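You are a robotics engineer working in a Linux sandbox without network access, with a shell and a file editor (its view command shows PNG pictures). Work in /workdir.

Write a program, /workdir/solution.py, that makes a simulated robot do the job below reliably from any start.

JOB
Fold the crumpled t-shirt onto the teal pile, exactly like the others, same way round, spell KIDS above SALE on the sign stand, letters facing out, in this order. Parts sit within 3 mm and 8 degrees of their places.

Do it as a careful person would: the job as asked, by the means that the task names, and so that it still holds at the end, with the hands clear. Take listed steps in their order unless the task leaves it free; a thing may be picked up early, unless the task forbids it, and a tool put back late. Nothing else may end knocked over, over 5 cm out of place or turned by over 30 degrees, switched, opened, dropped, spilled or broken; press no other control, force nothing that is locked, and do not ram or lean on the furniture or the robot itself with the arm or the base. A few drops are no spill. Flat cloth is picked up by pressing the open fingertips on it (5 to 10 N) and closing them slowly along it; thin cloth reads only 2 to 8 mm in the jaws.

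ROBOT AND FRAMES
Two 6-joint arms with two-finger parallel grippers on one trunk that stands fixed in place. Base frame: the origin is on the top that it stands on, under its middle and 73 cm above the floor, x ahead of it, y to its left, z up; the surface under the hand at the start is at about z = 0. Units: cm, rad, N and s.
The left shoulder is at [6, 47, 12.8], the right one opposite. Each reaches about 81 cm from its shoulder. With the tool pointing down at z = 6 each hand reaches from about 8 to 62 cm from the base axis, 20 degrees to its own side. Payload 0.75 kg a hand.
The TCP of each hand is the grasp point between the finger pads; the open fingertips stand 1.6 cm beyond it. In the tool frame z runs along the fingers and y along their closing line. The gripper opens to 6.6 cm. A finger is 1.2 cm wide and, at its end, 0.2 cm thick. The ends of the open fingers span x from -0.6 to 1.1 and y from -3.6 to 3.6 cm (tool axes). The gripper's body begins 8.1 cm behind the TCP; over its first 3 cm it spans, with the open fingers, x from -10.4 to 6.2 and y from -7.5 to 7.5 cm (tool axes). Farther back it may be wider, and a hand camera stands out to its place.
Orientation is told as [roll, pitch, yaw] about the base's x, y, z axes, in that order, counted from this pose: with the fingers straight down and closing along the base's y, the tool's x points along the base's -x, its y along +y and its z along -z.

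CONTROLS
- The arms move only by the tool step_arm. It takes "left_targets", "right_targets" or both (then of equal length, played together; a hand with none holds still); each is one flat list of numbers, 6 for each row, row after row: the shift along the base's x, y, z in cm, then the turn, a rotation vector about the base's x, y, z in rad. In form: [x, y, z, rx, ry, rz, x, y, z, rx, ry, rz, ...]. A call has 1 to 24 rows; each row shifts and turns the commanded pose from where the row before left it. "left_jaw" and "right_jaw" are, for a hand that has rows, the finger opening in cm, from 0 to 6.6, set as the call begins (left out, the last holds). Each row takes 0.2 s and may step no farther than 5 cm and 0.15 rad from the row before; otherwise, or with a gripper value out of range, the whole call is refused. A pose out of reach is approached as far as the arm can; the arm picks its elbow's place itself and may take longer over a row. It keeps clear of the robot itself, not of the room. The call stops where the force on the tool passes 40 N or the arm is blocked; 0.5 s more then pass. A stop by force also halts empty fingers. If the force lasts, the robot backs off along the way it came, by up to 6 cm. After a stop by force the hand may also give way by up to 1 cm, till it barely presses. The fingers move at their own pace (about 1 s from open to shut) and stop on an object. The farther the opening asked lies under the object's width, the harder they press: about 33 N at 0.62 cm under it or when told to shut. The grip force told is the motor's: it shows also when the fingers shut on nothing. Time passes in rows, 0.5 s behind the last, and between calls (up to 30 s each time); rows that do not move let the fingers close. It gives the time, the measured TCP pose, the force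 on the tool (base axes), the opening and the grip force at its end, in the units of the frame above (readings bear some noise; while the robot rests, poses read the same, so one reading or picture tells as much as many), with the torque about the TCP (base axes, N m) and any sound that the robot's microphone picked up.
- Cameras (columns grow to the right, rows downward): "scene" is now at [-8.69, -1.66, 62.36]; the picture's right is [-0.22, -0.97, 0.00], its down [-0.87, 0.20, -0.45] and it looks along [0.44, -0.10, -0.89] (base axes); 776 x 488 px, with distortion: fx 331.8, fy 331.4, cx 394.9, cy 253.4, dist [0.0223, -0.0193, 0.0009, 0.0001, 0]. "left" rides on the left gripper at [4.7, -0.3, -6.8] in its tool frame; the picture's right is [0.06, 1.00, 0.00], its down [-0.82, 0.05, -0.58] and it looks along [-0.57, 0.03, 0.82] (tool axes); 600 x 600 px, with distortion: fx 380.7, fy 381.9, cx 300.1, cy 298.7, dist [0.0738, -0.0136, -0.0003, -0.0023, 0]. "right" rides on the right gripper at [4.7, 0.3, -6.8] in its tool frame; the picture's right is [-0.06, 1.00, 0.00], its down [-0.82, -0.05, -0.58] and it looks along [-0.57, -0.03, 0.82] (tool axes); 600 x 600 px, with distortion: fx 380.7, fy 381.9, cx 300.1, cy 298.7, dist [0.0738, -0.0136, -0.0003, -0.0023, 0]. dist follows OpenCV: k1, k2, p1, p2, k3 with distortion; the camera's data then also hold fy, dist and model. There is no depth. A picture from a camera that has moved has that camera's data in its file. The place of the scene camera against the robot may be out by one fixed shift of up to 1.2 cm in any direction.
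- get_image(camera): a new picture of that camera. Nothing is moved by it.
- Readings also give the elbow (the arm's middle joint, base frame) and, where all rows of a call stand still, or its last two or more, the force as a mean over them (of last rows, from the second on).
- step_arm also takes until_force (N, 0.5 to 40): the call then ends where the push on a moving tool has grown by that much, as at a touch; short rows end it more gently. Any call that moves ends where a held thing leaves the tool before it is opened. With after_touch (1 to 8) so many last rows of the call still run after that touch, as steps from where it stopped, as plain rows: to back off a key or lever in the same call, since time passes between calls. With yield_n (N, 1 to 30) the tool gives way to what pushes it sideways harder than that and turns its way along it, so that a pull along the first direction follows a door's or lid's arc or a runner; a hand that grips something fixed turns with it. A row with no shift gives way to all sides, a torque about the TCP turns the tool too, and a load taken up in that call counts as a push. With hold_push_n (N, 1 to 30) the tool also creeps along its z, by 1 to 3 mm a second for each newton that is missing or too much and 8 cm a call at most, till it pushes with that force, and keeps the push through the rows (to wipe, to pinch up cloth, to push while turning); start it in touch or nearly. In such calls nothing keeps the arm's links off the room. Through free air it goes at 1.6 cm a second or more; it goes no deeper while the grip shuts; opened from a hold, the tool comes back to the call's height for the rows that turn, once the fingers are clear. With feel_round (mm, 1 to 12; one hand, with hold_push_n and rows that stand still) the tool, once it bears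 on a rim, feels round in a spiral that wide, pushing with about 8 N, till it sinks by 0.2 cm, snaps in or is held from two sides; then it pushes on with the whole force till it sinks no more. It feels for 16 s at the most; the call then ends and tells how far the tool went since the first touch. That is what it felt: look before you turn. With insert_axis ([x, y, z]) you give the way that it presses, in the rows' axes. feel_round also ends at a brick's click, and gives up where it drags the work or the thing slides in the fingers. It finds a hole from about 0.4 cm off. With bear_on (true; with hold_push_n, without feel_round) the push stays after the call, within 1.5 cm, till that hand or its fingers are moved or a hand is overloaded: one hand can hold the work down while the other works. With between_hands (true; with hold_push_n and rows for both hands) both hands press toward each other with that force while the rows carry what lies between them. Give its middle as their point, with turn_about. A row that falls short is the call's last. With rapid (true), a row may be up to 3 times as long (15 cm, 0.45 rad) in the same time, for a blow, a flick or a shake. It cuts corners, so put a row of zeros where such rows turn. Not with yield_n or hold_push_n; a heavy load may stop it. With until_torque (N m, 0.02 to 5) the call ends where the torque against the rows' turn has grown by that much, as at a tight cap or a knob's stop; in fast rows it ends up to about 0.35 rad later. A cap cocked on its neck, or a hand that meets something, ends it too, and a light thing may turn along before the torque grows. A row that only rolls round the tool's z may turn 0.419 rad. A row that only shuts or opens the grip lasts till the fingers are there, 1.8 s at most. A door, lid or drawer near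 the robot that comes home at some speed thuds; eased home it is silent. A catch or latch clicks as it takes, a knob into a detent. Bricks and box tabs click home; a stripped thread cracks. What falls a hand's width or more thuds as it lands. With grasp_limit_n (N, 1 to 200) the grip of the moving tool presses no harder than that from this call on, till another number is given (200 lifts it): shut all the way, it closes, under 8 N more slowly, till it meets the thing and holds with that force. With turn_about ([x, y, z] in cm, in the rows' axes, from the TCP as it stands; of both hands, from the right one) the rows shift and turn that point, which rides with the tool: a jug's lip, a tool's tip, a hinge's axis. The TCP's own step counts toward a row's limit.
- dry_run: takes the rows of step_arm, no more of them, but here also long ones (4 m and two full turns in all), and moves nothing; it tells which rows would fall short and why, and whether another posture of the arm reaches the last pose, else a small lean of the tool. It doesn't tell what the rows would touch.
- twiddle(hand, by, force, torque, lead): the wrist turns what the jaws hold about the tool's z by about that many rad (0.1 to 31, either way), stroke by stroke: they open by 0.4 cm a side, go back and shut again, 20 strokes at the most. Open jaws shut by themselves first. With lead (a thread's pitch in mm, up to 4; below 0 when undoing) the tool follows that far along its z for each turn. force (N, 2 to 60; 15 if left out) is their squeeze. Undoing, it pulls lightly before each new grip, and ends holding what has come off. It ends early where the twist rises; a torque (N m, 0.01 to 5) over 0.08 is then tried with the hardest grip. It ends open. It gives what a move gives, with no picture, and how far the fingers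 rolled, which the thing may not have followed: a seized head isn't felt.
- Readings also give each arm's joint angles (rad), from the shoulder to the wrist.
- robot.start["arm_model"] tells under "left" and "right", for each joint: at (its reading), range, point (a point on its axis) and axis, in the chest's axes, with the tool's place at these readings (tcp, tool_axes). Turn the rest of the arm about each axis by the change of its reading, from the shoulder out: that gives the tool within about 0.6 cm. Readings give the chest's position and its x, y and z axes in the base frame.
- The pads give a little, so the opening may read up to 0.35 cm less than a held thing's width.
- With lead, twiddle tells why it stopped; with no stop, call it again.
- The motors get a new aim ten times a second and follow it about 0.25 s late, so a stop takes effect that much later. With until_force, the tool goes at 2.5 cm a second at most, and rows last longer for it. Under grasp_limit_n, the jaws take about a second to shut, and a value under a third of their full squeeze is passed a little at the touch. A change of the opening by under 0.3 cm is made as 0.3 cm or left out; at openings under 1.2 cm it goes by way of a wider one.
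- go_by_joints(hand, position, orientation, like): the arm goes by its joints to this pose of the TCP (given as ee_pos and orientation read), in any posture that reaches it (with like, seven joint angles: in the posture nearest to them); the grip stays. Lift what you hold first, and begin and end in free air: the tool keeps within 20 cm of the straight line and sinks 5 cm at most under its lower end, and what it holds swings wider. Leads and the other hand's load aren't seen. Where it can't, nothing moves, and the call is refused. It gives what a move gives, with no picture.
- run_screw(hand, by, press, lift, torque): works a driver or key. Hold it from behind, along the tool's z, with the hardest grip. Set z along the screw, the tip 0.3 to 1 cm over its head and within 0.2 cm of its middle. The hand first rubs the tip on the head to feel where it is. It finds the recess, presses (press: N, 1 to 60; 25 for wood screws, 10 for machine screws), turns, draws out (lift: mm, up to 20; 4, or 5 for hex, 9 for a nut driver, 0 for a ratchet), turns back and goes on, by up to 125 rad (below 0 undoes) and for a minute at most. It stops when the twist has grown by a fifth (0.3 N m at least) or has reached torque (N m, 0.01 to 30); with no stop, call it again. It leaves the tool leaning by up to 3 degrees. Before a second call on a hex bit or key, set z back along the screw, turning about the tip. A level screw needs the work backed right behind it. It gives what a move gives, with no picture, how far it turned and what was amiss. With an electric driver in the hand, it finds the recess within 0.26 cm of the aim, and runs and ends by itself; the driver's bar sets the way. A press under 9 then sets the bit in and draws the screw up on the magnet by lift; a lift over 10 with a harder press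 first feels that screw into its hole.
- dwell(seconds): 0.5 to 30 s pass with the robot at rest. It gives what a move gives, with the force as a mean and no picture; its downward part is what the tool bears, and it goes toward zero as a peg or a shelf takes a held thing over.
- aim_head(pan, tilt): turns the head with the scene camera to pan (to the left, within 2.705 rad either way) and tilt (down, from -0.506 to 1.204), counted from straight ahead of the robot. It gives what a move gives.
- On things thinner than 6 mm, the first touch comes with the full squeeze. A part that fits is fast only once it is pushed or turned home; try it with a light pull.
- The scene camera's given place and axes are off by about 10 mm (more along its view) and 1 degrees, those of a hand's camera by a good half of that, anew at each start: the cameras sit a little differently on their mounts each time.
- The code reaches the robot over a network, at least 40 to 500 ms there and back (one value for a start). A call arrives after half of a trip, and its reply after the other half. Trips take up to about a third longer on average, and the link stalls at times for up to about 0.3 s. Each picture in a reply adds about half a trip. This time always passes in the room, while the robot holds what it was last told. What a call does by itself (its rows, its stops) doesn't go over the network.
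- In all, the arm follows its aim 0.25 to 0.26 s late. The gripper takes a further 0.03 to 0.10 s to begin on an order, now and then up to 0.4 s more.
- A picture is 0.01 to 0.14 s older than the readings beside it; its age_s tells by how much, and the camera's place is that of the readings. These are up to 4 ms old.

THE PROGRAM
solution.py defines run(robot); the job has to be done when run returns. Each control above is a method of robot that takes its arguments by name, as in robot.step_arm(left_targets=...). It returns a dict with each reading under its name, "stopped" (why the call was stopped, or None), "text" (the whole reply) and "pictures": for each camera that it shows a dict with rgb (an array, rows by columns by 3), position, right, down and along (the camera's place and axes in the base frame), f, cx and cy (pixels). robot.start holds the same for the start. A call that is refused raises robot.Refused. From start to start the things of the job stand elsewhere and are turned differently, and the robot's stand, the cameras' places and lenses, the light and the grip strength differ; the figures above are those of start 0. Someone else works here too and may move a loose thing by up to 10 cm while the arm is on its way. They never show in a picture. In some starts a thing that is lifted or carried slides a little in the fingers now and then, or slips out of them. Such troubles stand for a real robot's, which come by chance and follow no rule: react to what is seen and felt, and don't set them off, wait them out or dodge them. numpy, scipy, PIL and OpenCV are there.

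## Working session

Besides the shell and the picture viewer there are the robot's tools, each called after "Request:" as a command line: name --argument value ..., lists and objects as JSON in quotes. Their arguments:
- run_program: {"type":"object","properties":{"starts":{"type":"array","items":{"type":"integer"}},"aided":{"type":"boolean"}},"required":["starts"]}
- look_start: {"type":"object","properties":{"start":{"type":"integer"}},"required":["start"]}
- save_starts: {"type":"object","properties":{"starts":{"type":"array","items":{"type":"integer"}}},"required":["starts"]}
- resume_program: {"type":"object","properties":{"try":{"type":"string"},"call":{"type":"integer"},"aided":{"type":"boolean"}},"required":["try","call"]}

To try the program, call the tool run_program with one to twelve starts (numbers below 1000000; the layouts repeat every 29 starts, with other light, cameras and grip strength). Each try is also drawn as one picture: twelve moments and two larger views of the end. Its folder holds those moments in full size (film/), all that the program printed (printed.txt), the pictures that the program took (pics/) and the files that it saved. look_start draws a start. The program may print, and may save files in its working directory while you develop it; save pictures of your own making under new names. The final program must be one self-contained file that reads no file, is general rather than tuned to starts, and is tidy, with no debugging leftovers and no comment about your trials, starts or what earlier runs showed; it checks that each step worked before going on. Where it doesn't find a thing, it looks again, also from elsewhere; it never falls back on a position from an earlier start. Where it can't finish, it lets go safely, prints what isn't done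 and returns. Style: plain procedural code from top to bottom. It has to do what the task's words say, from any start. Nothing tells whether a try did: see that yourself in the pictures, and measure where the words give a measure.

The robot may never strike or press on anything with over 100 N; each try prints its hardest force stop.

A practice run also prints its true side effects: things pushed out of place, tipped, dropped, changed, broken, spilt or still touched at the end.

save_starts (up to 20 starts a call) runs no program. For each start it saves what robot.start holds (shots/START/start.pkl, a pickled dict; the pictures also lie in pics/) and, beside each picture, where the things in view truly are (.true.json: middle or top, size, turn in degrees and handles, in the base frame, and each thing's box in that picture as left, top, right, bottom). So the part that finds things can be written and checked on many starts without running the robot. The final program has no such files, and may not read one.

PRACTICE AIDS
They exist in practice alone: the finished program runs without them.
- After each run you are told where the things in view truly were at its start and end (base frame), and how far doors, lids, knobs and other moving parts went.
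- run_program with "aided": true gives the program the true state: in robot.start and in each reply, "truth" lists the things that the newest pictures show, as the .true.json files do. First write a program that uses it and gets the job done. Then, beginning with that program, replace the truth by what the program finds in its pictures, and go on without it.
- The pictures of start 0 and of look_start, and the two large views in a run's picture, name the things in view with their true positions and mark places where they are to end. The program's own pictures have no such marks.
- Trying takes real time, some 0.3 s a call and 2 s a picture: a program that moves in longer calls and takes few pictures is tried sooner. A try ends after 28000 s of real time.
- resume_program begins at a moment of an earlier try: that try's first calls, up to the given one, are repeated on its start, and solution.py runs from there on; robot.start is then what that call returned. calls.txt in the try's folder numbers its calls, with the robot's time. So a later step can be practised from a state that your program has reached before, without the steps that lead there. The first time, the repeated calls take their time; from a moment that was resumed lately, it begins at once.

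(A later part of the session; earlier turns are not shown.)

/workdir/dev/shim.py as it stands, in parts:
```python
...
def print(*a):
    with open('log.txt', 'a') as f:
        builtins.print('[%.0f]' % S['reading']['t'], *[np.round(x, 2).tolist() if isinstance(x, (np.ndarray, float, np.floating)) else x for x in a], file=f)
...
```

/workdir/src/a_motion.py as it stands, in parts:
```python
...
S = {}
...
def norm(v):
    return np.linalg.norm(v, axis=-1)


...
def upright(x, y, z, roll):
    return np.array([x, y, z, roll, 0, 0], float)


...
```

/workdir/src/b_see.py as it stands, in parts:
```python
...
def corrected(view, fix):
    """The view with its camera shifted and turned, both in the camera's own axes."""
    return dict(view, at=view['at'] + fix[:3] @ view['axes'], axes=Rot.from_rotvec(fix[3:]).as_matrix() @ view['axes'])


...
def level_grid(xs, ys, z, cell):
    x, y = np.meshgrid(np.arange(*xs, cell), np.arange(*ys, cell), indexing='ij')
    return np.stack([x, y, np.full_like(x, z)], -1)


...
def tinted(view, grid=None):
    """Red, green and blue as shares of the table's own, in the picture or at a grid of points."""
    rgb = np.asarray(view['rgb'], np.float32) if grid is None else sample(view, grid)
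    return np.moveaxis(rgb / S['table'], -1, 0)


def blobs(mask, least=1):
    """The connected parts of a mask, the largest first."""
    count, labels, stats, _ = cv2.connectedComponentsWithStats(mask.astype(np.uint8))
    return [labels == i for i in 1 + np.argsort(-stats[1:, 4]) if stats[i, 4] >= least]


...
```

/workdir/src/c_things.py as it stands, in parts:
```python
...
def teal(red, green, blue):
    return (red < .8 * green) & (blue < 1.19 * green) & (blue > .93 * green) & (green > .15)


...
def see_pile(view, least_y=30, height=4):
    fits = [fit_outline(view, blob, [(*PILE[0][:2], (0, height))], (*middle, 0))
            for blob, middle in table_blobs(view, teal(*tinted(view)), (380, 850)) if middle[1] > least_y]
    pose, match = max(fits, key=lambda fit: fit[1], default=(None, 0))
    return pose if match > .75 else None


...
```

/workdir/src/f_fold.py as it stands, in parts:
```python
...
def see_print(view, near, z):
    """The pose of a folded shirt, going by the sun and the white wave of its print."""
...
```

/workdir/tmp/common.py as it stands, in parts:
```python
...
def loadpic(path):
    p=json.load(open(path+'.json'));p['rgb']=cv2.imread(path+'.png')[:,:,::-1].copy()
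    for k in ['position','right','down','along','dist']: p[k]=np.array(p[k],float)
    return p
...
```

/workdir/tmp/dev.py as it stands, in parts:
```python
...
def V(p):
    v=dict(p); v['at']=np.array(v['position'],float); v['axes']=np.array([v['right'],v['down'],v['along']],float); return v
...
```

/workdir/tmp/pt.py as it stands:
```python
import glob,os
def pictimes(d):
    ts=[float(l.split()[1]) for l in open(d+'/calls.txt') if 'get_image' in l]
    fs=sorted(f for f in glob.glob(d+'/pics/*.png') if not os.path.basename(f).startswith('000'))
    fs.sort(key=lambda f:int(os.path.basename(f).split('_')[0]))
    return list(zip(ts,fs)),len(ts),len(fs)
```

```bash
cd /workdir; cat runs/065_start7/log.txt | cut -c1-220; grep TRUE runs/062_start7/log.txt | tail -8 | cut -c1-260
```

```text
[394] begin [('tea', [25.9, -1.7], 8.5)]
[403] leg right [26.23, -11.41, 2.64, -1.66, 0.0, 0.03] w 6.6 F [-2.4, -4.1, 1.5] aim [26.41, -11.06, 3.0]
[405] leg right [29.31, 12.54, 2.06, -1.71, 0.11, 0.27] w 6.6 F [1.7, 2.3, 1.6] aim [29.23, 12.92, 3.0]
[410] pushed [('tea', [30.8, 24.1], 8.4), ('fol', [31.7, 22.8], -104.0), ('fol', [31.2, 21.9], -98.0)]
[410] pile [32.3, 23.88, 0.0, -0.22] home [32.0, 41.0, 0.0, 0.0]
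[410] TRUE folded {'centre': [31.7, 22.8, 3.1], 'yaw': -104.0, 'tilt': 0}
[410] TRUE folded {'centre': [31.2, 21.9, 1.0], 'yaw': -98.0, 'tilt': 0}
[420] leg left [31.09, 14.06, 2.24, -1.68, -0.01, 0.07] w 6.55 F [3.4, -5.2, -1.4] aim [31.26, 14.44, 3.0]
[423] leg left [31.92, 29.69, 2.04, -1.56, -0.02, 0.06] w 6.55 F [2.9, -4.2, 0.5] aim [32.0, 30.3, 3.0]
[428] pushed [('tea', [30.6, 41.9], 8.4), ('fol', [31.8, 40.6], -95.0), ('fol', [31.4, 39.8], -91.0)]
[428] pile [32.41, 42.04, 0.0, -0.1] home [32.0, 41.0, 0.0, 0.0]
[428] TRUE folded {'centre': [31.8, 40.6, 3.1], 'yaw': -95.0, 'tilt': 0}
[428] TRUE folded {'centre': [31.4, 39.8, 1.0], 'yaw': -91.0, 'tilt': 0}
[394] TRUE teal t {'centre': [25.2, -1.9, 5.7], 'corners': [[15.6, 8.0, 5.9], [15.5, -11.3, 6.0], [35.7, -10.8, 6.4], [36.8, 7.4, 5.1]], 'top_z': 8.5, 'own_corners': [[31.5, 0.7, 5.2], [29.9, -4.5, 5.3], [28.7, -13.6, 4.2], [23.4, 3.9, 6.2]], 'lies_open': 0.32
[420] TRUE folded {'centre': [31.2, 23.0, 3.1], 'yaw': -101.0, 'tilt': 0}
[420] TRUE folded {'centre': [30.4, 22.6, 1.0], 'yaw': -96.0, 'tilt': 0}
[447] TRUE folded {'centre': [34.0, 41.4, 3.1], 'yaw': -96.0, 'tilt': 0}
[447] TRUE folded {'centre': [33.1, 41.1, 1.0], 'yaw': -92.0, 'tilt': 0}
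[447] TRUE teal t {'centre': [31.9, 46.5, 4.4], 'corners': [[23.2, 53.6, 1.1], [21.8, 37.9, 5.7], [42.2, 37.9, 6.2], [43.8, 53.7, 0.3]], 'top_z': 8.3, 'own_corners': [[38.7, 50.0, 5.0], [36.4, 43.5, 5.5], [34.7, 34.4, 4.4], [30.5, 52.8, 3.3]], 'lies_open': 0.2
[447] TRUE folded {'centre': [34.0, 41.4, 3.1], 'yaw': -96.0, 'tilt': 0}
[447] TRUE folded {'centre': [33.1, 41.1, 1.0], 'yaw': -92.0, 'tilt': 0}
```

View /workdir/runs/065_start7/film.png

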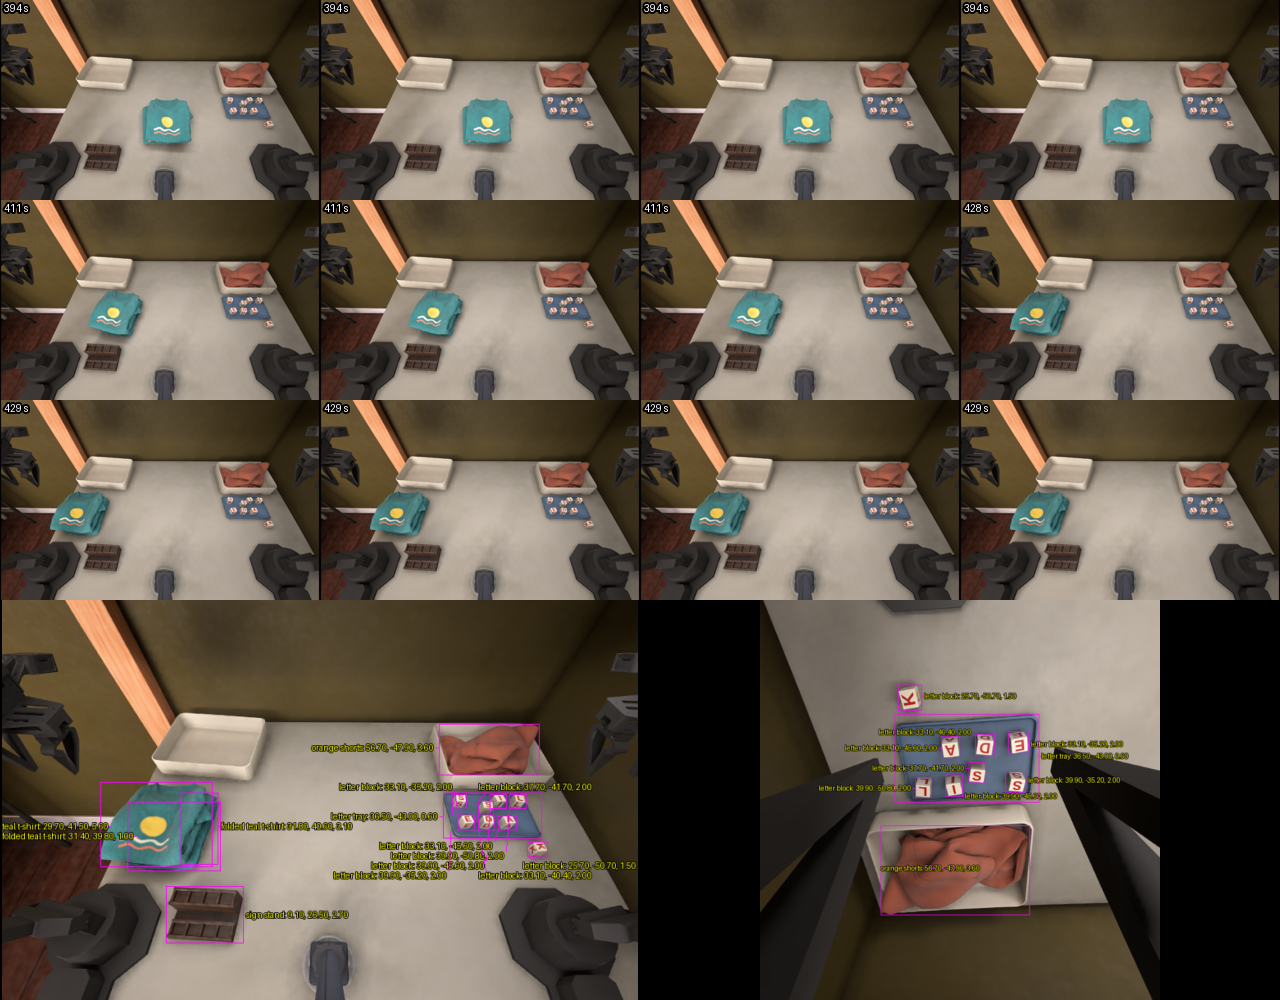

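```bash
cd /workdir && for s in 7 18; do grep -A12 "bundle" runs/062_start$s/log.txt | grep "bundle\|sun" | tail -2 | cut -c1-200; grep "shown\|TRUE\|pile" runs/062_start$s/log.txt | cut -c1-200 | sed -n '2,16p'; echo; done; for s in 9 11 16 12 17; do grep "bundle\|sun\|strip\|excess\|pose\|drift" runs/062_start$s/log.txt | cut -c1-200; echo; done
```

```text
[332] bundle [51.22, -3.53, 0.0, 0.02] [22.89, 19.28] 1.0 0.67 [0.87, -0.01] -0.15
[332] sun 14.14 0.52
[298] TRUE teal t {'centre': [35.0, -4.8, 0.9], 'corners': [[56.5, 3.7, 0.7], [15.1, 1.6, 0.2], [16.1, -13.2, 0.7], [56.9, -10.5, 1.5]], 'top_z': 6.0, 'own_corners': [[55.5, -0.5, 1.3], [53.9, -3.9, 1
[332] TRUE teal t {'centre': [48.9, -3.5, 1.7], 'corners': [[62.2, 3.4, 0.2], [39.0, 5.7, 1.5], [40.5, -14.0, 1.5], [60.4, -11.3, 2.4]], 'top_z': 4.8, 'own_corners': [[55.5, -0.5, 1.0], [53.7, -3.9, 1
[368] pile [27.25, -1.61, 0.0, -0.07] goal [25.78, -3.92, 0.0, 0.02]
[384] shown [2.41, 0.32] -0.02
[386] shown [1.55, 0.09] 0.02
[394] shown [-0.03, 0.01] -0.03
[394] TRUE teal t {'centre': [25.2, -1.9, 5.7], 'corners': [[15.6, 8.0, 5.9], [15.5, -11.3, 6.0], [35.7, -10.8, 6.4], [36.8, 7.4, 5.1]], 'top_z': 8.5, 'own_corners': [[31.5, 0.7, 5.2], [29.9, -4.5, 5.
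[420] pile [31.45, 24.69, 0.0, -0.22] home [33.44, 42.74, 0.0, -0.02]
[420] TRUE folded {'centre': [31.2, 23.0, 3.1], 'yaw': -101.0, 'tilt': 0}
[420] TRUE folded {'centre': [30.4, 22.6, 1.0], 'yaw': -96.0, 'tilt': 0}
[447] pile [34.11, 42.42, 0.0, -0.08] home [33.44, 42.74, 0.0, -0.02]
[447] TRUE folded {'centre': [34.0, 41.4, 3.1], 'yaw': -96.0, 'tilt': 0}
[447] TRUE folded {'centre': [33.1, 41.1, 1.0], 'yaw': -92.0, 'tilt': 0}
[447] TRUE teal t {'centre': [31.9, 46.5, 4.4], 'corners': [[23.2, 53.6, 1.1], [21.8, 37.9, 5.7], [42.2, 37.9, 6.2], [43.8, 53.7, 0.3]], 'top_z': 8.3, 'own_corners': [[38.7, 50.0, 5.0], [36.4, 43.5, 5
[447] TRUE folded {'centre': [34.0, 41.4, 3.1], 'yaw': -96.0, 'tilt': 0}

[490] bundle [51.95, -4.53, 0.0, -0.08] [22.93, 20.73] 0.98 0.63 [1.21, 0.04] -0.07
[490] sun 13.84 0.29
[454] TRUE teal t {'centre': [34.2, -4.0, 1.0], 'corners': [[15.4, 4.6, 0.6], [15.9, -11.5, 1.0], [56.5, -11.6, 0.2], [56.4, 1.2, 1.0]], 'top_z': 5.2, 'own_corners': [[52.6, -2.8, 1.4], [53.6, -8.6, 1
[490] TRUE teal t {'centre': [49.0, -4.3, 1.6], 'corners': [[41.2, 6.4, 1.0], [38.6, -12.2, 2.9], [59.8, -13.4, 1.6], [63.7, 0.9, 0.4]], 'top_z': 4.8, 'own_corners': [[53.2, -2.8, 1.0], [53.6, -9.1, 1
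[529] pile [28.95, -0.78, 0.0, -0.09] goal [26.58, -2.38, 0.0, -0.08]
[546] shown [1.38, 0.47] 0.04
[548] shown [1.71, -0.13] -0.03
[557] shown [-0.22, -0.38] -0.02
[557] TRUE teal t {'centre': [26.9, -0.9, 5.5], 'corners': [[17.1, 8.7, 5.9], [16.9, -10.2, 6.6], [37.0, -10.1, 6.3], [38.0, 8.5, 5.6]], 'top_z': 8.3, 'own_corners': [[32.4, 3.3, 4.9], [31.5, -7.8, 5.
[586] pile [33.2, 24.61, 0.0, -0.14] home [32.32, 40.48, 0.0, 0.16]
[586] TRUE folded {'centre': [32.0, 22.9, 3.1], 'yaw': -100.0, 'tilt': 0}
[586] TRUE folded {'centre': [32.1, 22.1, 1.0], 'yaw': -96.0, 'tilt': 0}
[616] pile [31.62, 40.84, 0.0, 0.15] home [32.32, 40.48, 0.0, 0.16]
[616] TRUE folded {'centre': [30.6, 39.0, 3.1], 'yaw': -82.0, 'tilt': 0}
[616] TRUE folded {'centre': [31.2, 39.1, 1.0], 'yaw': -78.0, 'tilt': 0}
[616] TRUE teal t {'centre': [28.8, 40.3, 5.3], 'corners': [[37.7, 51.9, 4.6], [17.2, 47.8, 4.9], [21.0, 29.2, 6.8], [40.8, 33.4, 6.1]], 'top_z': 8.3, 'own_corners': [[33.2, 45.6, 5.0], [34.7, 34.4, 5
[616] TRUE folded {'centre': [30.6, 39.0, 3.1], 'yaw': -82.0, 'tilt': 0}

[336] pose [16.62, 3.01, 0.0, -0.15] length 41.3 body 15.2 sleeves 19.27 23.31 tips [-41.44, 2.18] [-40.95, -8.07]
[497] pose [13.55, -3.62, 0.0, 0.04] length 43.9 body 15.36 sleeves 19.38 18.7 tips [-44.03, 5.66] [-43.76, -4.84]
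[526] excess left -0.52
[548] excess right 0.72
[550] excess right -0.28
[559] strip [14.47, -0.5, 0.0, -0.04] 42.49 [7.2, 7.9, 8.3, 8.5, 8.9, 9.3, 9.7, 9.6, 9.7, 9.5, 10.2, 10.1, 9.7, 9.9, 10.0, 10.1, 10.2, 10.4]
[580] drift -0.03
[598] bundle [52.54, -2.44, 0.0, -0.13] [24.57, 22.49] 0.97 1.43 [2.89, 1.83] -0.1
[598] sun 12.97 2.19

[301] pose [14.68, -0.0, 0.0, 0.09] length 42.72 body 15.5 sleeves 24.72 17.93 tips [-42.63, 4.24] [-42.79, -6.04]
[363] excess left 0.13
[390] excess right 1.27
[392] excess right -0.82
[402] strip [16.09, 3.62, 0.0, 0.02] 40.6 [7.3, 7.5, 7.7, 7.8, 8.0, 8.5, 8.5, 8.6, 8.6, 10.2, 10.5, 10.6, 10.7, 10.7, 10.5, 10.6, 10.4, 9.7]
[424] drift 0.0
[444] bundle [52.87, 3.39, 0.0, -0.0] [22.18, 22.68] 0.96 3.13 [2.27, 1.45] -0.11
[444] sun 12.4 1.85

[154] pose [14.43, -4.21, 0.0, -0.01] length 42.77 body 15.59 sleeves 20.32 18.93 tips [-43.12, 4.39] [-42.41, -5.78]
[181] excess left 1.0
[183] excess left 0.44
[205] excess right 1.33
[206] excess right -0.73
[215] strip [15.17, -1.48, 0.0, -0.05] 41.6 [7.8, 8.5, 8.5, 8.7, 8.9, 9.2, 9.0, 8.7, 8.4, 8.5, 9.5, 10.3, 10.6, 10.8, 11.0, 10.8, 10.4, 9.4]
[234] drift 0.0
[252] bundle [51.98, -3.63, 0.0, -0.0] [22.9, 20.64] 0.99 1.09 [1.49, 0.32] -0.2
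[252] sun 13.48 1.04

[236] pose [17.2, 8.45, 0.0, -0.19] length 40.82 body 15.13 sleeves 18.13 23.43 tips [-40.97, 2.83] [-40.54, -7.36]
[487] STOP stopped in row 1 (right hand): the held thing left the tool; the commanded pose is now the measured one [] [43.0, 1.0, 1.53, -0.89, 0.07, -0.08]
[650] pose [14.33, 2.54, 0.0, -0.01] length 42.77 body 15.22 sleeves 18.83 22.17 tips [-42.84, 4.04] [-42.67, -6.58]
[673] excess left -1.87
[696] excess right 0.9
[697] excess right -0.43
[704] strip [15.41, 4.07, 0.0, -0.05] 41.25 [6.2, 6.7, 6.9, 7.2, 7.4, 7.8, 8.0, 8.2, 8.0, 8.8, 9.1, 9.4, 9.7, 10.0, 9.9, 9.7, 9.5, 8.8]

[231] pose [17.05, 6.82, 0.0, -0.13] length 40.34 body 14.83 sleeves 18.99 19.56 tips [-40.62, 2.77] [-39.93, -7.48]
```

```bash
cd /workdir/tmp && cat h3.py | head -50; sed -n '/\[154\] pose/,/\[215\] strip/p' ../runs/062_start16/log.txt | cut -c1-190; RES=.12 BOX=8,62,-30,26 python h3.py 062 4 16:150:216 9:494:560
```

```text
# h3.py RUN ncols start:t0:t1 ...  -> top views of all head pictures in a time span, with the next nip marked
import re,glob,os,sys
from dev import *
from pt import pictimes
from common import loadpic
run=sys.argv[1]; ims=[]; res=float(os.environ.get('RES',.33)); X0,X1,Y0,Y1=eval(os.environ.get('BOX','8,62,-33,33')); Z=float(os.environ.get('Z',.3))
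for a in sys.argv[3:]:
    s,t0,t1=a.split(':'); d=f'/workdir/runs/{run}_start{s}'
    P,a,b=pictimes(d); P=[p for p in P if 'scene' in p[1]]; fix=pickle.load(open(d+'/S.pkl','rb'))['fix']['scene']
    N=[(int(m[1]),m[2],float(m[3]),float(m[4]),m[5]) for m in re.finditer(r'\[(\d+)\] nip (\w+) \[([-\d.]+), ([-\d.]+).* w ([\d.]+)',open(d+'/log.txt').read())]
    for k,(t,f) in enumerate(P):
        if not int(t0)<=t<=int(t1) or (k+1<len(P) and P[k+1][0]-t<1): continue
        v=corrected(V(loadpic(f[:-4])),fix); im=flip(sample(v,level_grid((X0,X1),(Y0,Y1),Z,res))); H,W=im.shape[:2]
        cv2.putText(im,f'{s} t{t:.0f} #{os.path.basename(f)[:3]}',(2,12),0,.42,(255,255,0))
        for n in N:
            if t<n[0]<=(P[k+1][0]+.5 if k+1<len(P) else 1e9):
                u=(int(W-1-(n[3]-Y0)/res),int(H-1-(n[2]-X0)/res)); cv2.circle(im,u,3,(255,0,0) if n[1]=='right' else (255,255,255),-1); cv2.putText(im,n[4],(u[0]+4,u[1]),0,.35,(255,255,0))
        ims.append(im)
save('m',grid(ims,min(len(ims),int(sys.argv[2]))))
[154] pose [14.43, -4.21, 0.0, -0.01] length 42.77 body 15.59 sleeves 20.32 18.93 tips [-43.12, 4.39] [-42.41, -5.78]
[160] over left [54.98, -1.72, 2.7, 0.01, 0.13, -0.73] w 0.22 F [-7.8, 6.4, 0.5] aim [55.29, -1.66, 3.11]
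[160] over right [55.36, -8.71, 3.15, -0.02, -0.0, 0.64] w 0.44 F [-7.1, -4.4, 0.9] aim [55.36, -8.71, 3.27]
[175] down left [28.6, 14.71, 2.31, -0.0, -0.0, -0.04] w 4.03 F [0.7, -0.8, 2.1] aim [28.58, 15.03, 3.4]
[177] nip left [28.57, 13.14, 1.81, -0.0, -0.01, -0.04] w 0.18 F [-3.3, 4.4, 7.3] aim [28.57, 13.14, 1.31]
[181] excess left 1.0
[183] excess left 0.44
[184] over left [29.02, -6.67, 2.8, 0.0, -0.37, -0.21] w 0.18 F [-4.0, 9.2, 0.9] aim [29.07, -6.85, 3.1]
[200] down right [28.38, -22.55, 2.35, -0.02, -0.0, 0.05] w 4.03 F [1.3, 0.6, 1.9] aim [28.29, -22.53, 3.4]
[202] nip right [28.19, -20.85, 1.99, -0.02, -0.0, 0.05] w 0.26 F [-2.4, -3.0, 6.5] aim [28.19, -20.85, 1.49]
[205] excess right 1.33
[206] excess right -0.73
[206] over right [29.26, -3.05, 3.04, -0.01, -0.49, -0.01] w 0.26 F [-4.5, -6.1, 0.9] aim [29.18, -2.91, 3.07]
[215] strip [15.17, -1.48, 0.0, -0.05] 41.6 [7.8, 8.5, 8.5, 8.7, 8.9, 9.2, 9.0, 8.7, 8.4, 8.5, 9.5, 10.3, 10.6, 10.8, 11.0, 10.8, 10.4, 9.4]
```

View /workdir/tmp/m.png

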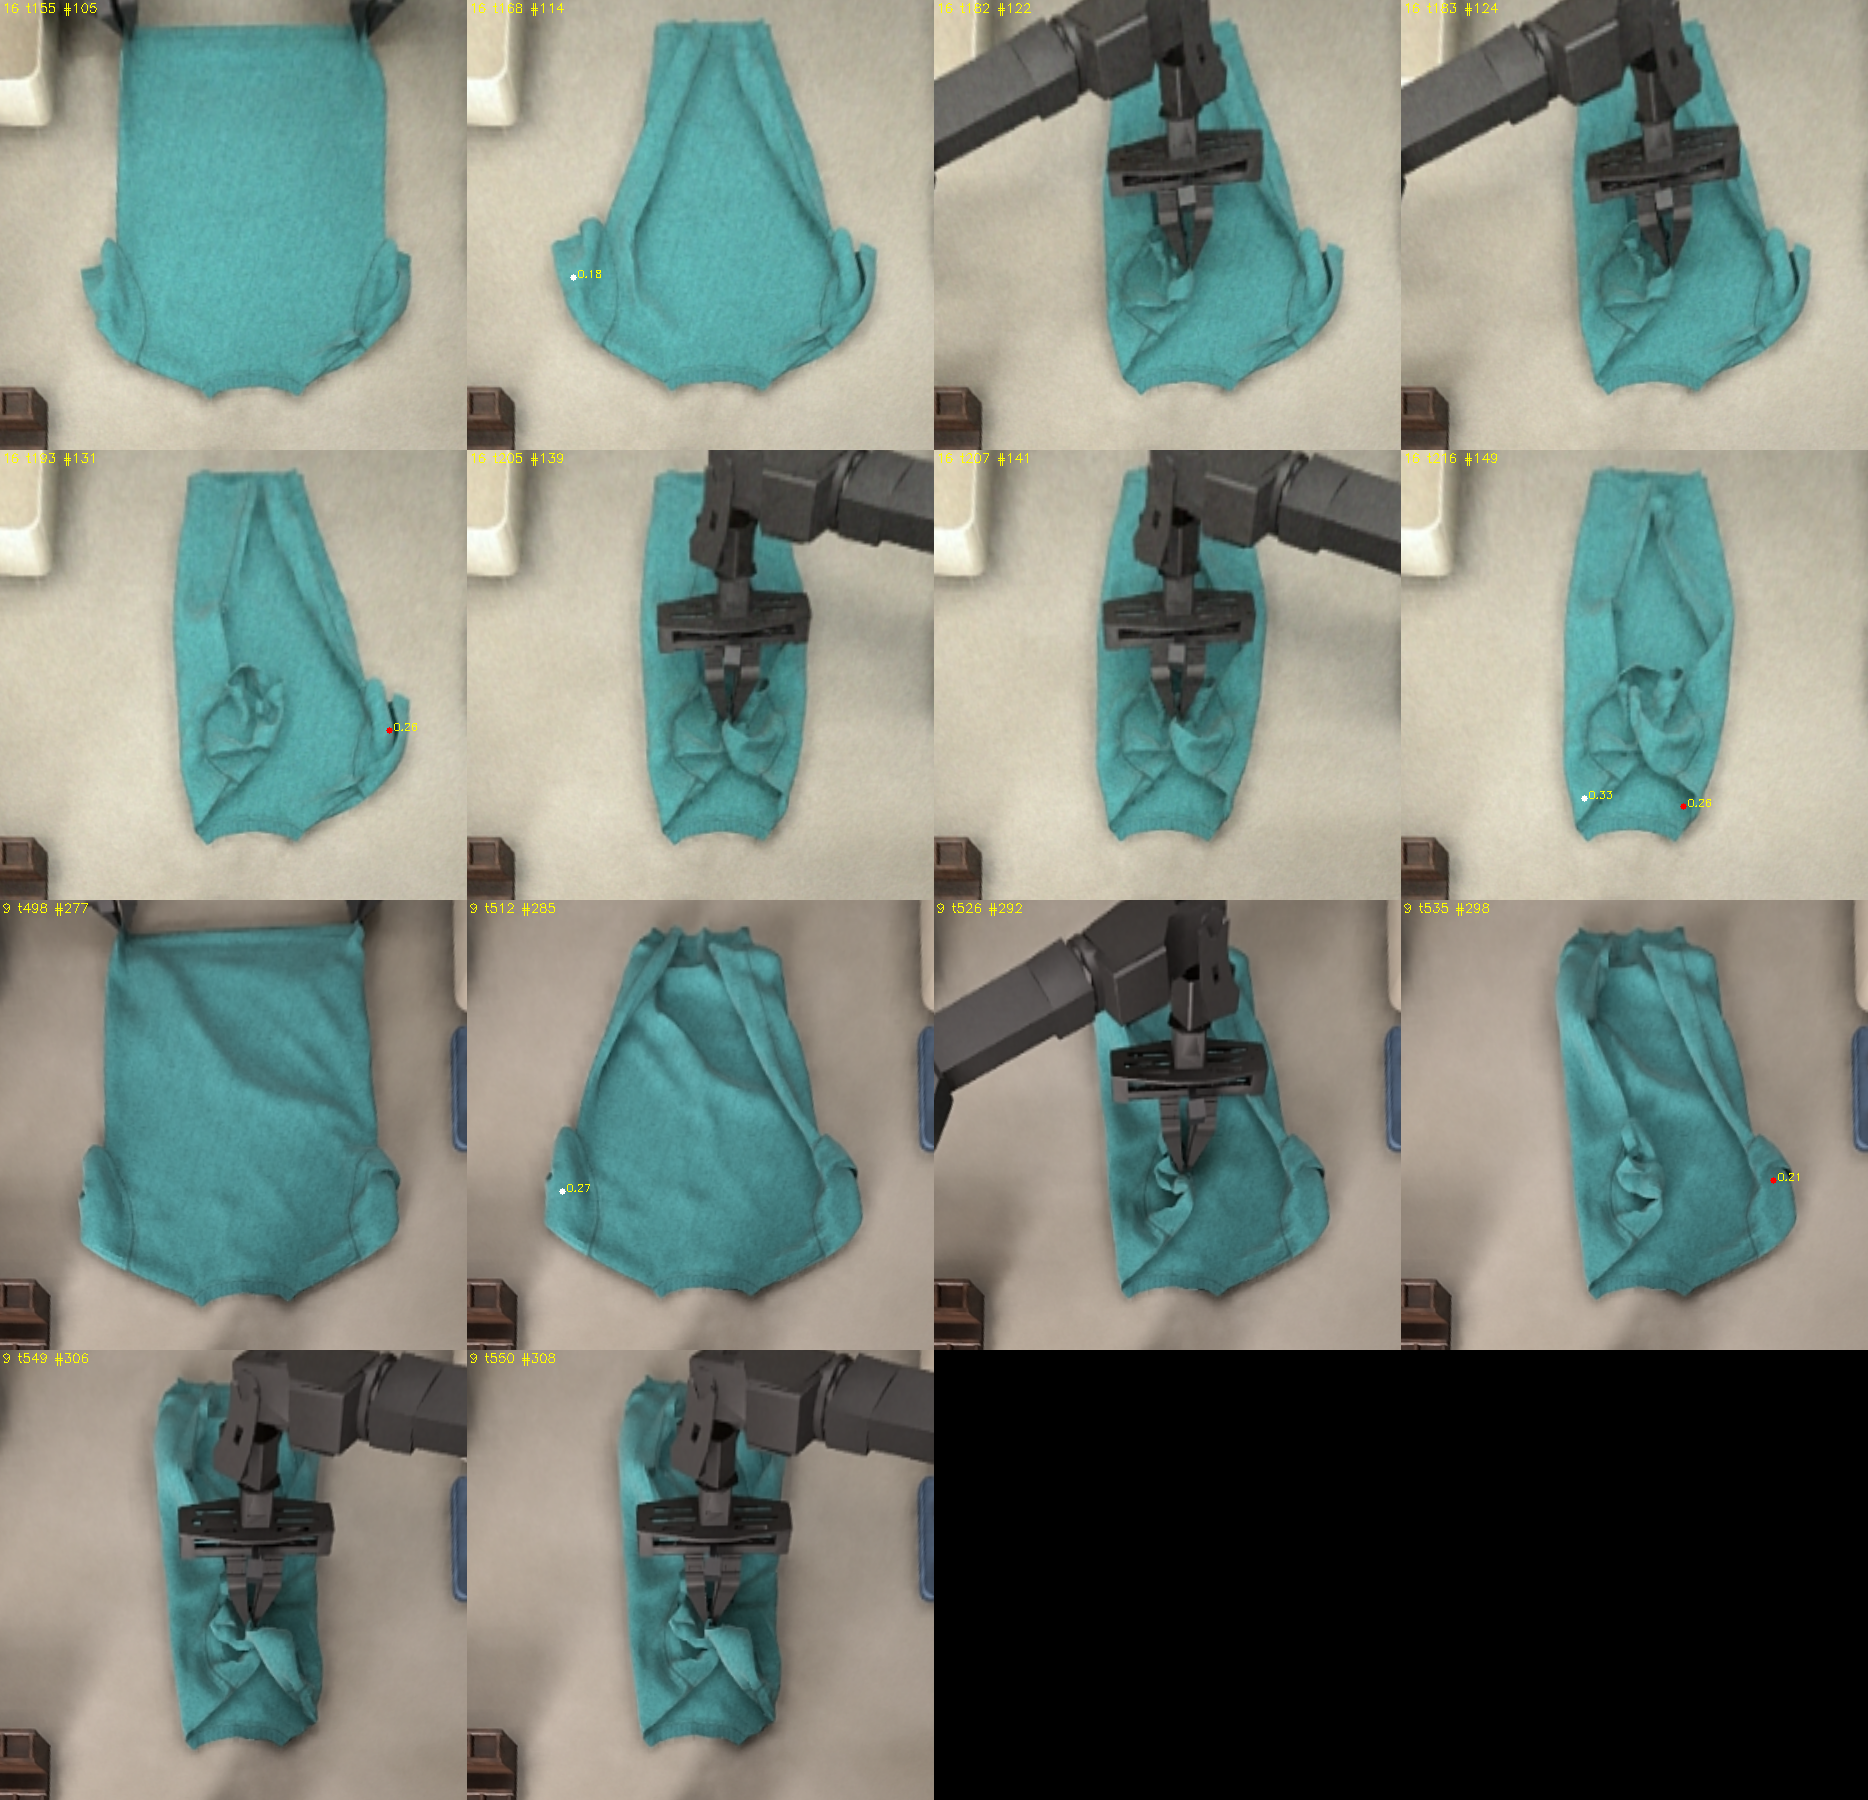

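```bash
cd /workdir/tmp && cat > n1.py <<'EOF'
import re,glob,os,sys
from dev import *
from pt import pictimes
from common import loadpic
run=sys.argv[1]
for a in sys.argv[2:]:
    s,t0,t1=a.split(':'); d=f'/workdir/runs/{run}_start{s}'
    P,a,b=pictimes(d); P=[p for p in P if 'scene' in p[1]]; st=pickle.load(open(d+'/S.pkl','rb')); fix=st['fix']['scene']; S.update(st)
    out=[]
    for t,f in P:
        if not int(t0)<=t<=int(t1): continue
        v=corrected(V(loadpic(f[:-4])),fix)
        g=level_grid((8,30),(-28,28),.3,.2); m=cv2.medianBlur(np.uint8(teal(*tinted(v,g))),3)
        c=g[blobs(m)[0],:2]; c=c[c[:,0]<c[:,0].min()+1.3]
        out.append('%.0f:(%.1f %.1f|%.1f)'%(t,c[:,0].min(),c[:,1].max(),c[:,1].min()))
    print(s,*out)
EOF
python n1.py 062 16:150:216 9:494:561 11:300:403 12:648:705 7:230:300 18:390:456; grep -h "excess\|pose\|strip" ../runs/062_start7/log.txt ../runs/062_start18/log.txt | cut -c1-170; RES=.16 BOX=8,62,-28,26 python h3.py 062 6 11:336:404 12:655:706
```

```text
16 155:(14.2 2.6|-10.6) 155:(14.4 3.2|-10.8) 168:(15.2 3.0|-11.0) 182:(14.8 2.6|-10.4) 183:(14.8 2.4|-10.4) 193:(14.8 2.4|-10.6) 205:(14.8 2.4|-10.2) 207:(15.2 4.8|-8.0) 215:(15.2 4.8|-8.0) 216:(15.2 4.8|-8.0) 216:(15.2 4.8|-8.0)
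9 497:(13.2 3.6|-9.4) 498:(13.2 3.6|-9.4) 512:(14.4 4.4|-10.0) 526:(14.4 3.4|-10.0) 535:(14.2 3.4|-9.4) 549:(14.2 3.6|-9.2) 550:(14.4 4.8|-8.0) 560:(14.4 5.8|-7.6) 560:(14.4 5.8|-7.6) 561:(14.4 5.8|-7.6)
11 301:(14.4 7.4|-5.8) 302:(14.4 7.4|-5.8) 317:(15.8 7.8|-5.8) 334:(16.0 8.0|-5.2) 350:(16.0 8.2|-5.2) 364:(16.0 8.0|-5.2) 379:(16.0 8.0|-5.2) 390:(16.0 8.0|-5.2) 392:(15.8 9.8|-3.2) 403:(15.6 9.8|-2.8)
12 650:(14.2 8.8|-4.4) 651:(14.2 8.8|-4.4) 662:(15.0 8.8|-3.8) 674:(15.0 8.0|-4.4) 685:(14.8 8.2|-4.0) 696:(15.0 8.0|-4.2) 697:(15.2 9.4|-3.0) 704:(15.0 9.4|-3.0)
7 231:(13.6 1.4|-11.6) 231:(13.6 1.4|-11.6) 243:(14.6 1.4|-12.0) 255:(14.6 1.6|-12.0) 263:(14.6 1.6|-12.0) 277:(14.6 1.6|-12.0) 288:(14.6 1.6|-12.0) 289:(14.6 1.6|-11.8) 298:(14.4 1.8|-11.2) 298:(14.4 1.8|-11.2) 299:(14.4 1.8|-11.2)
[231] pose [13.8, -5.51, 0.0, 0.04] length 43.33 body 15.32 sleeves 21.0 19.11 tips [-43.33, 4.37] [-43.32, -5.84]
[255] excess left -0.0
[287] excess right 1.14
[289] excess right 0.57
[298] strip [14.56, -5.07, 0.0, 0.04] 42.05 [8.1, 8.5, 8.8, 8.8, 9.1, 9.2, 9.4, 9.3, 9.1, 8.6, 8.8, 8.9, 9.1, 9.5, 9.6, 9.7, 9.8, 8.9]
[205] pose [13.94, -5.55, 0.0, 0.04] length 43.17 body 15.5 sleeves 20.78 18.52 tips [-43.23, 4.79] [-43.11, -5.36]
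[231] excess left 0.09
[265] excess right 1.61
[266] excess right -0.76
[274] strip [14.41, -3.24, 0.0, 0.0] 42.14 [8.2, 8.5, 8.4, 8.4, 8.2, 7.9, 7.9, 8.1, 8.8, 9.0, 9.3, 9.8, 10.6, 10.9, 11.4, 11.6, 11.6, 11.2]
[397] pose [14.04, -4.61, 0.0, 0.0] length 43.0 body 15.49 sleeves 18.32 18.69 tips [-43.14, 4.76] [-42.86, -5.21]
[423] excess left 1.37
[425] excess left 0.21
[445] excess right 1.23
[446] excess right -0.74
[454] strip [14.48, -2.95, 0.0, -0.04] 42.1 [9.0, 9.4, 9.4, 9.3, 9.2, 9.4, 9.6, 10.0, 10.0, 8.6, 9.1, 9.1, 9.1, 9.4, 9.4, 9.4, 9.9, 9.8]Traceback (most recent call last):
  File "/workdir/tmp/n1.py", line 14, in <module>
    c=g[blobs(m)[0],:2]; c=c[c[:,0]<c[:,0].min()+1.3]
        ~~~~~~~~^^^
IndexError: list index out of range
```

View /workdir/tmp/m.png

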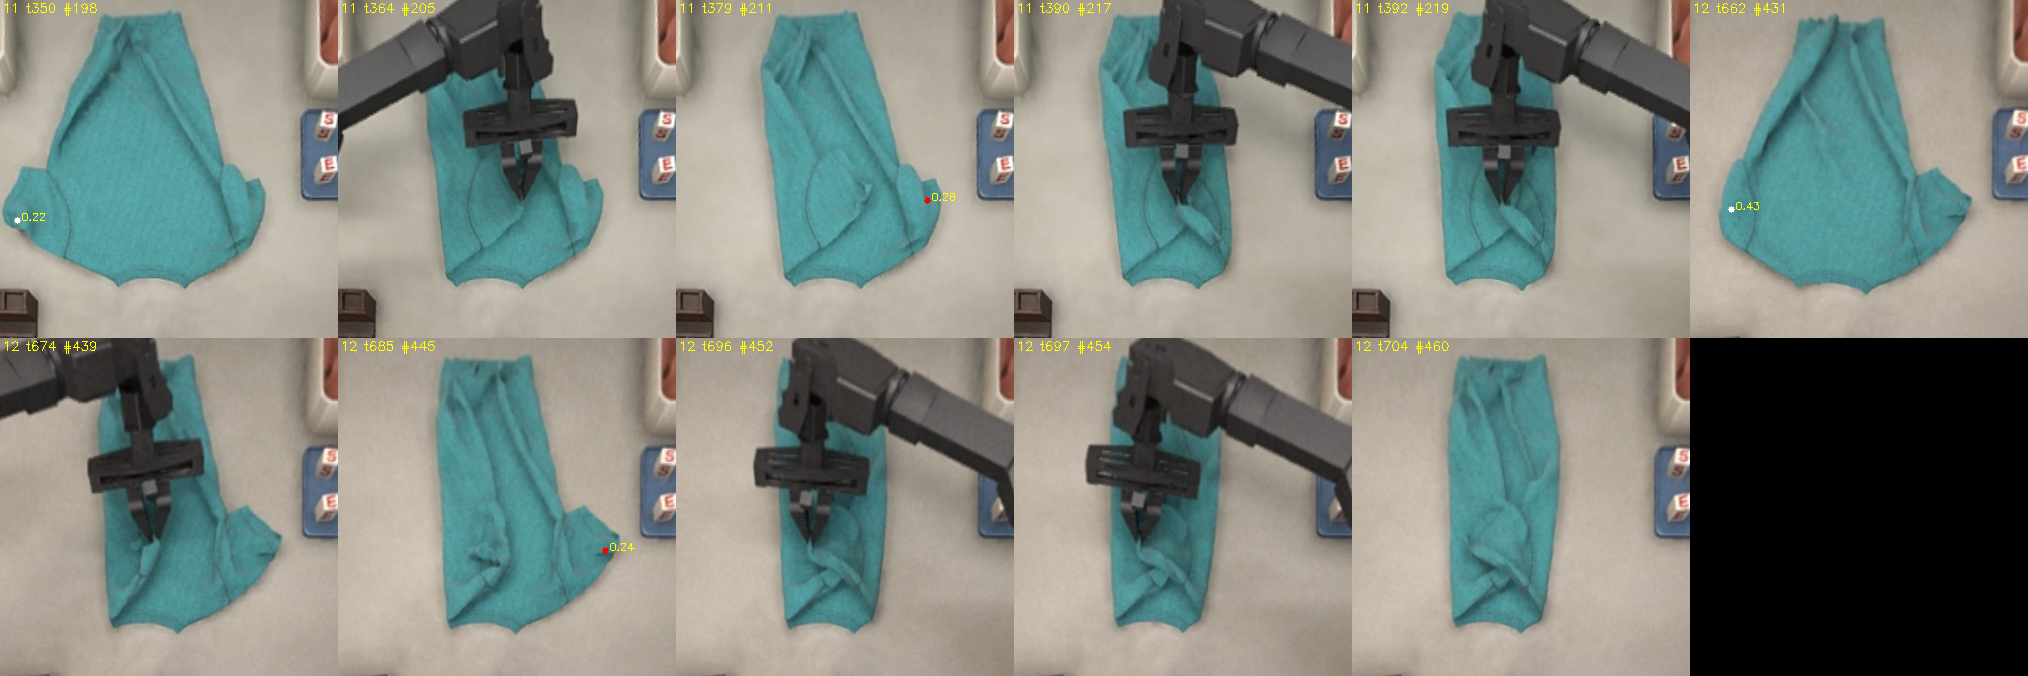

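```bash
cd /workdir/tmp; for a in 7:298 18:454 16:215 9:559 11:402; do s=${a%:*}; t=${a#*:}; grep -A8 "\[$t\] strip" ../runs/062_start$s/log.txt | grep "nip" | cut -c1-75 | tr '\n' ' '; echo; done; RES=.14 BOX=8,68,-22,18 python h3.py 062 5 7:297:333 18:453:491 16:214:253 9:558:599 11:401:445
```

```text
[312] nip left [18.77, 0.81, 1.78, -3.1, -0.01, -0.16] w 0.47 F [-4.7, 20.8 [312] nip right [19.35, -11.28, 2.1, 3.18, -0.02, 0.18] w 0.36 F [-3.9, -20 
[469] nip left [19.08, 3.0, 2.11, -3.19, -0.02, -0.18] w 0.5 F [-2.5, 7.9,  [469] nip right [18.54, -9.18, 2.15, 3.1, -0.0, 0.19] w 0.36 F [-2.4, -7.8, 
[230] nip left [20.12, 3.95, 1.93, -3.21, -0.02, -0.17] w 0.33 F [-3.1, 21. [230] nip right [19.14, -8.03, 1.86, 3.07, -0.0, 0.17] w 0.26 F [-4.1, -21. 
[576] nip left [19.61, 4.66, 2.12, -3.17, -0.01, -0.17] w 0.46 F [-2.8, 19. [576] nip right [18.79, -8.63, 2.1, 3.08, -0.0, 0.17] w 0.32 F [-4.2, -22.3 
[420] nip left [20.24, 8.39, 2.04, -3.12, -0.01, -0.18] w 0.44 F [-2.3, 8.9 [420] nip right [20.47, -3.87, 1.78, 3.15, -0.01, 0.18] w 0.26 F [-1.2, -8. 
```

View /workdir/tmp/m.png

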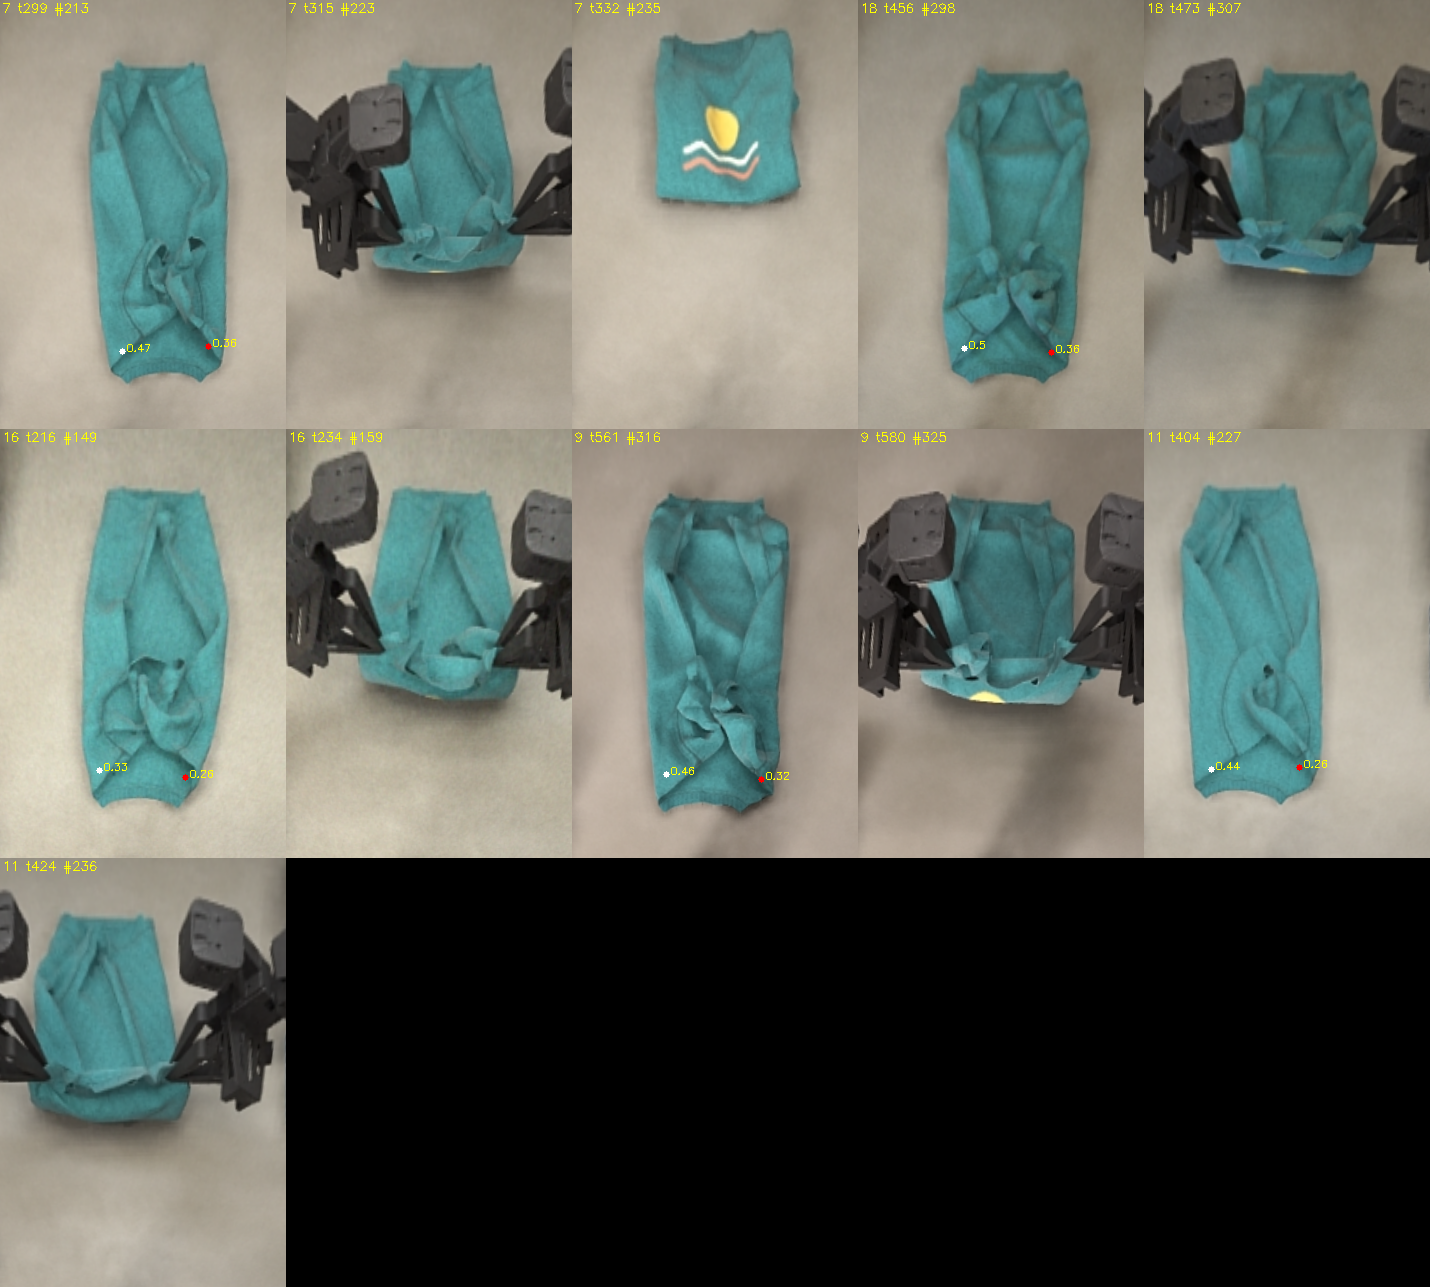

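```bash
cd /workdir/tmp && cat > n2.py <<'EOF'
import re,glob,os,sys
from dev import *
from pt import pictimes
from common import loadpic
d='/workdir/runs/062_start12'
P,a,b=pictimes(d); P=[p for p in P if 'scene' in p[1]]; st=pickle.load(open(d+'/S.pkl','rb')); fix=st['fix']['scene']; S.update(st)
last=None
for t,f in P:
    if t<50: continue
    v=corrected(V(loadpic(f[:-4])),fix)
    g=level_grid((-4,20),(12,40),2.5,.4); r,gr,b=tinted(v,g); m=(gr<.58)&(r>1.1*gr)
    if m.sum()<400: continue
    c=g[m].mean(0)[:2]
    if last is None or norm(c-last)>1.5: print(round(t),c.round(1),m.sum(),f[-16:]); last=c
for d,s in (('065_start7',7),('062_start18',18),('062_start7',7)):
    st=pickle.load(open(f'/workdir/runs/062_start{s}/S.pkl','rb')); S.update(st)
    P,a,b=pictimes('/workdir/runs/'+d); P=[p for p in P if 'scene' in p[1]]
    t,f=[p for p in P if p[0]<{'065_start7':1e9,'062_start18':617,'062_start7':448}[d]][-1]
    v=corrected(V(loadpic(f[:-4])),st['fix']['scene'])
    print(d,t,[np.round(see_print(v,upright(32,41,0,0),z),2)[[0,1,3]] if see_print(v,upright(32,41,0,0),z) is not None else None for z in (6,7)], see_pile(v,5,6)[[0,1,3]].round(2))
EOF
python n2.py
```

```text
54 [ 8.2 25.2] 881 cs/051_scene.png
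518 [ 2.1 23.4] 825 cs/341_scene.png
065_start7 15.7 [array([33.19, 42.15, -0.15]), array([32.56, 41.43, -0.15])] [32.34 41.9  -0.09]
062_start18 616.4 [array([31.89, 40.95,  0.1 ]), array([31.27, 40.24,  0.1 ])] [31.59 40.78  0.12]
062_start7 447.2 [None, array([35.28, 48.55,  0.01])] [34.1  42.45 -0.08]
```

```bash
cd /workdir/tmp && awk -F'[][]' '$2>=488 && $2<=520' ../runs/062_start12/log.txt | cut -c1-170; grep -n "^[0-9]* *.*" ../runs/062_start12/calls.txt | awk '{print}' | grep " 5[01][0-9]\.[0-9]" | cut -c1-110 | head -20; RES=.25 BOX=-4,60,-30,40 python h3.py 062 4 12:490:520
```

```text
[500] down left [19.47, 20.82, 2.49, -1.1, 0.01, -0.02] w 5.5 F [0.8, -0.3, 2.1] aim [19.32, 20.71, 3.4]
[506] nip left [19.48, 20.74, 2.04, -1.11, 0.01, -0.02] w 0.67 F [-0.2, 0.1, 5.5] aim [19.48, 20.74, 1.54]
313:313 500.0 s step_arm
314:314 506.4 s step_arm
315:315 511.8 s step_arm
316:316 513.9 s step_arm
317:317 515.3 s step_arm
318:318 516.1 s step_arm
319:319 518.5 s step_arm
320:320 518.5 s get_image
```

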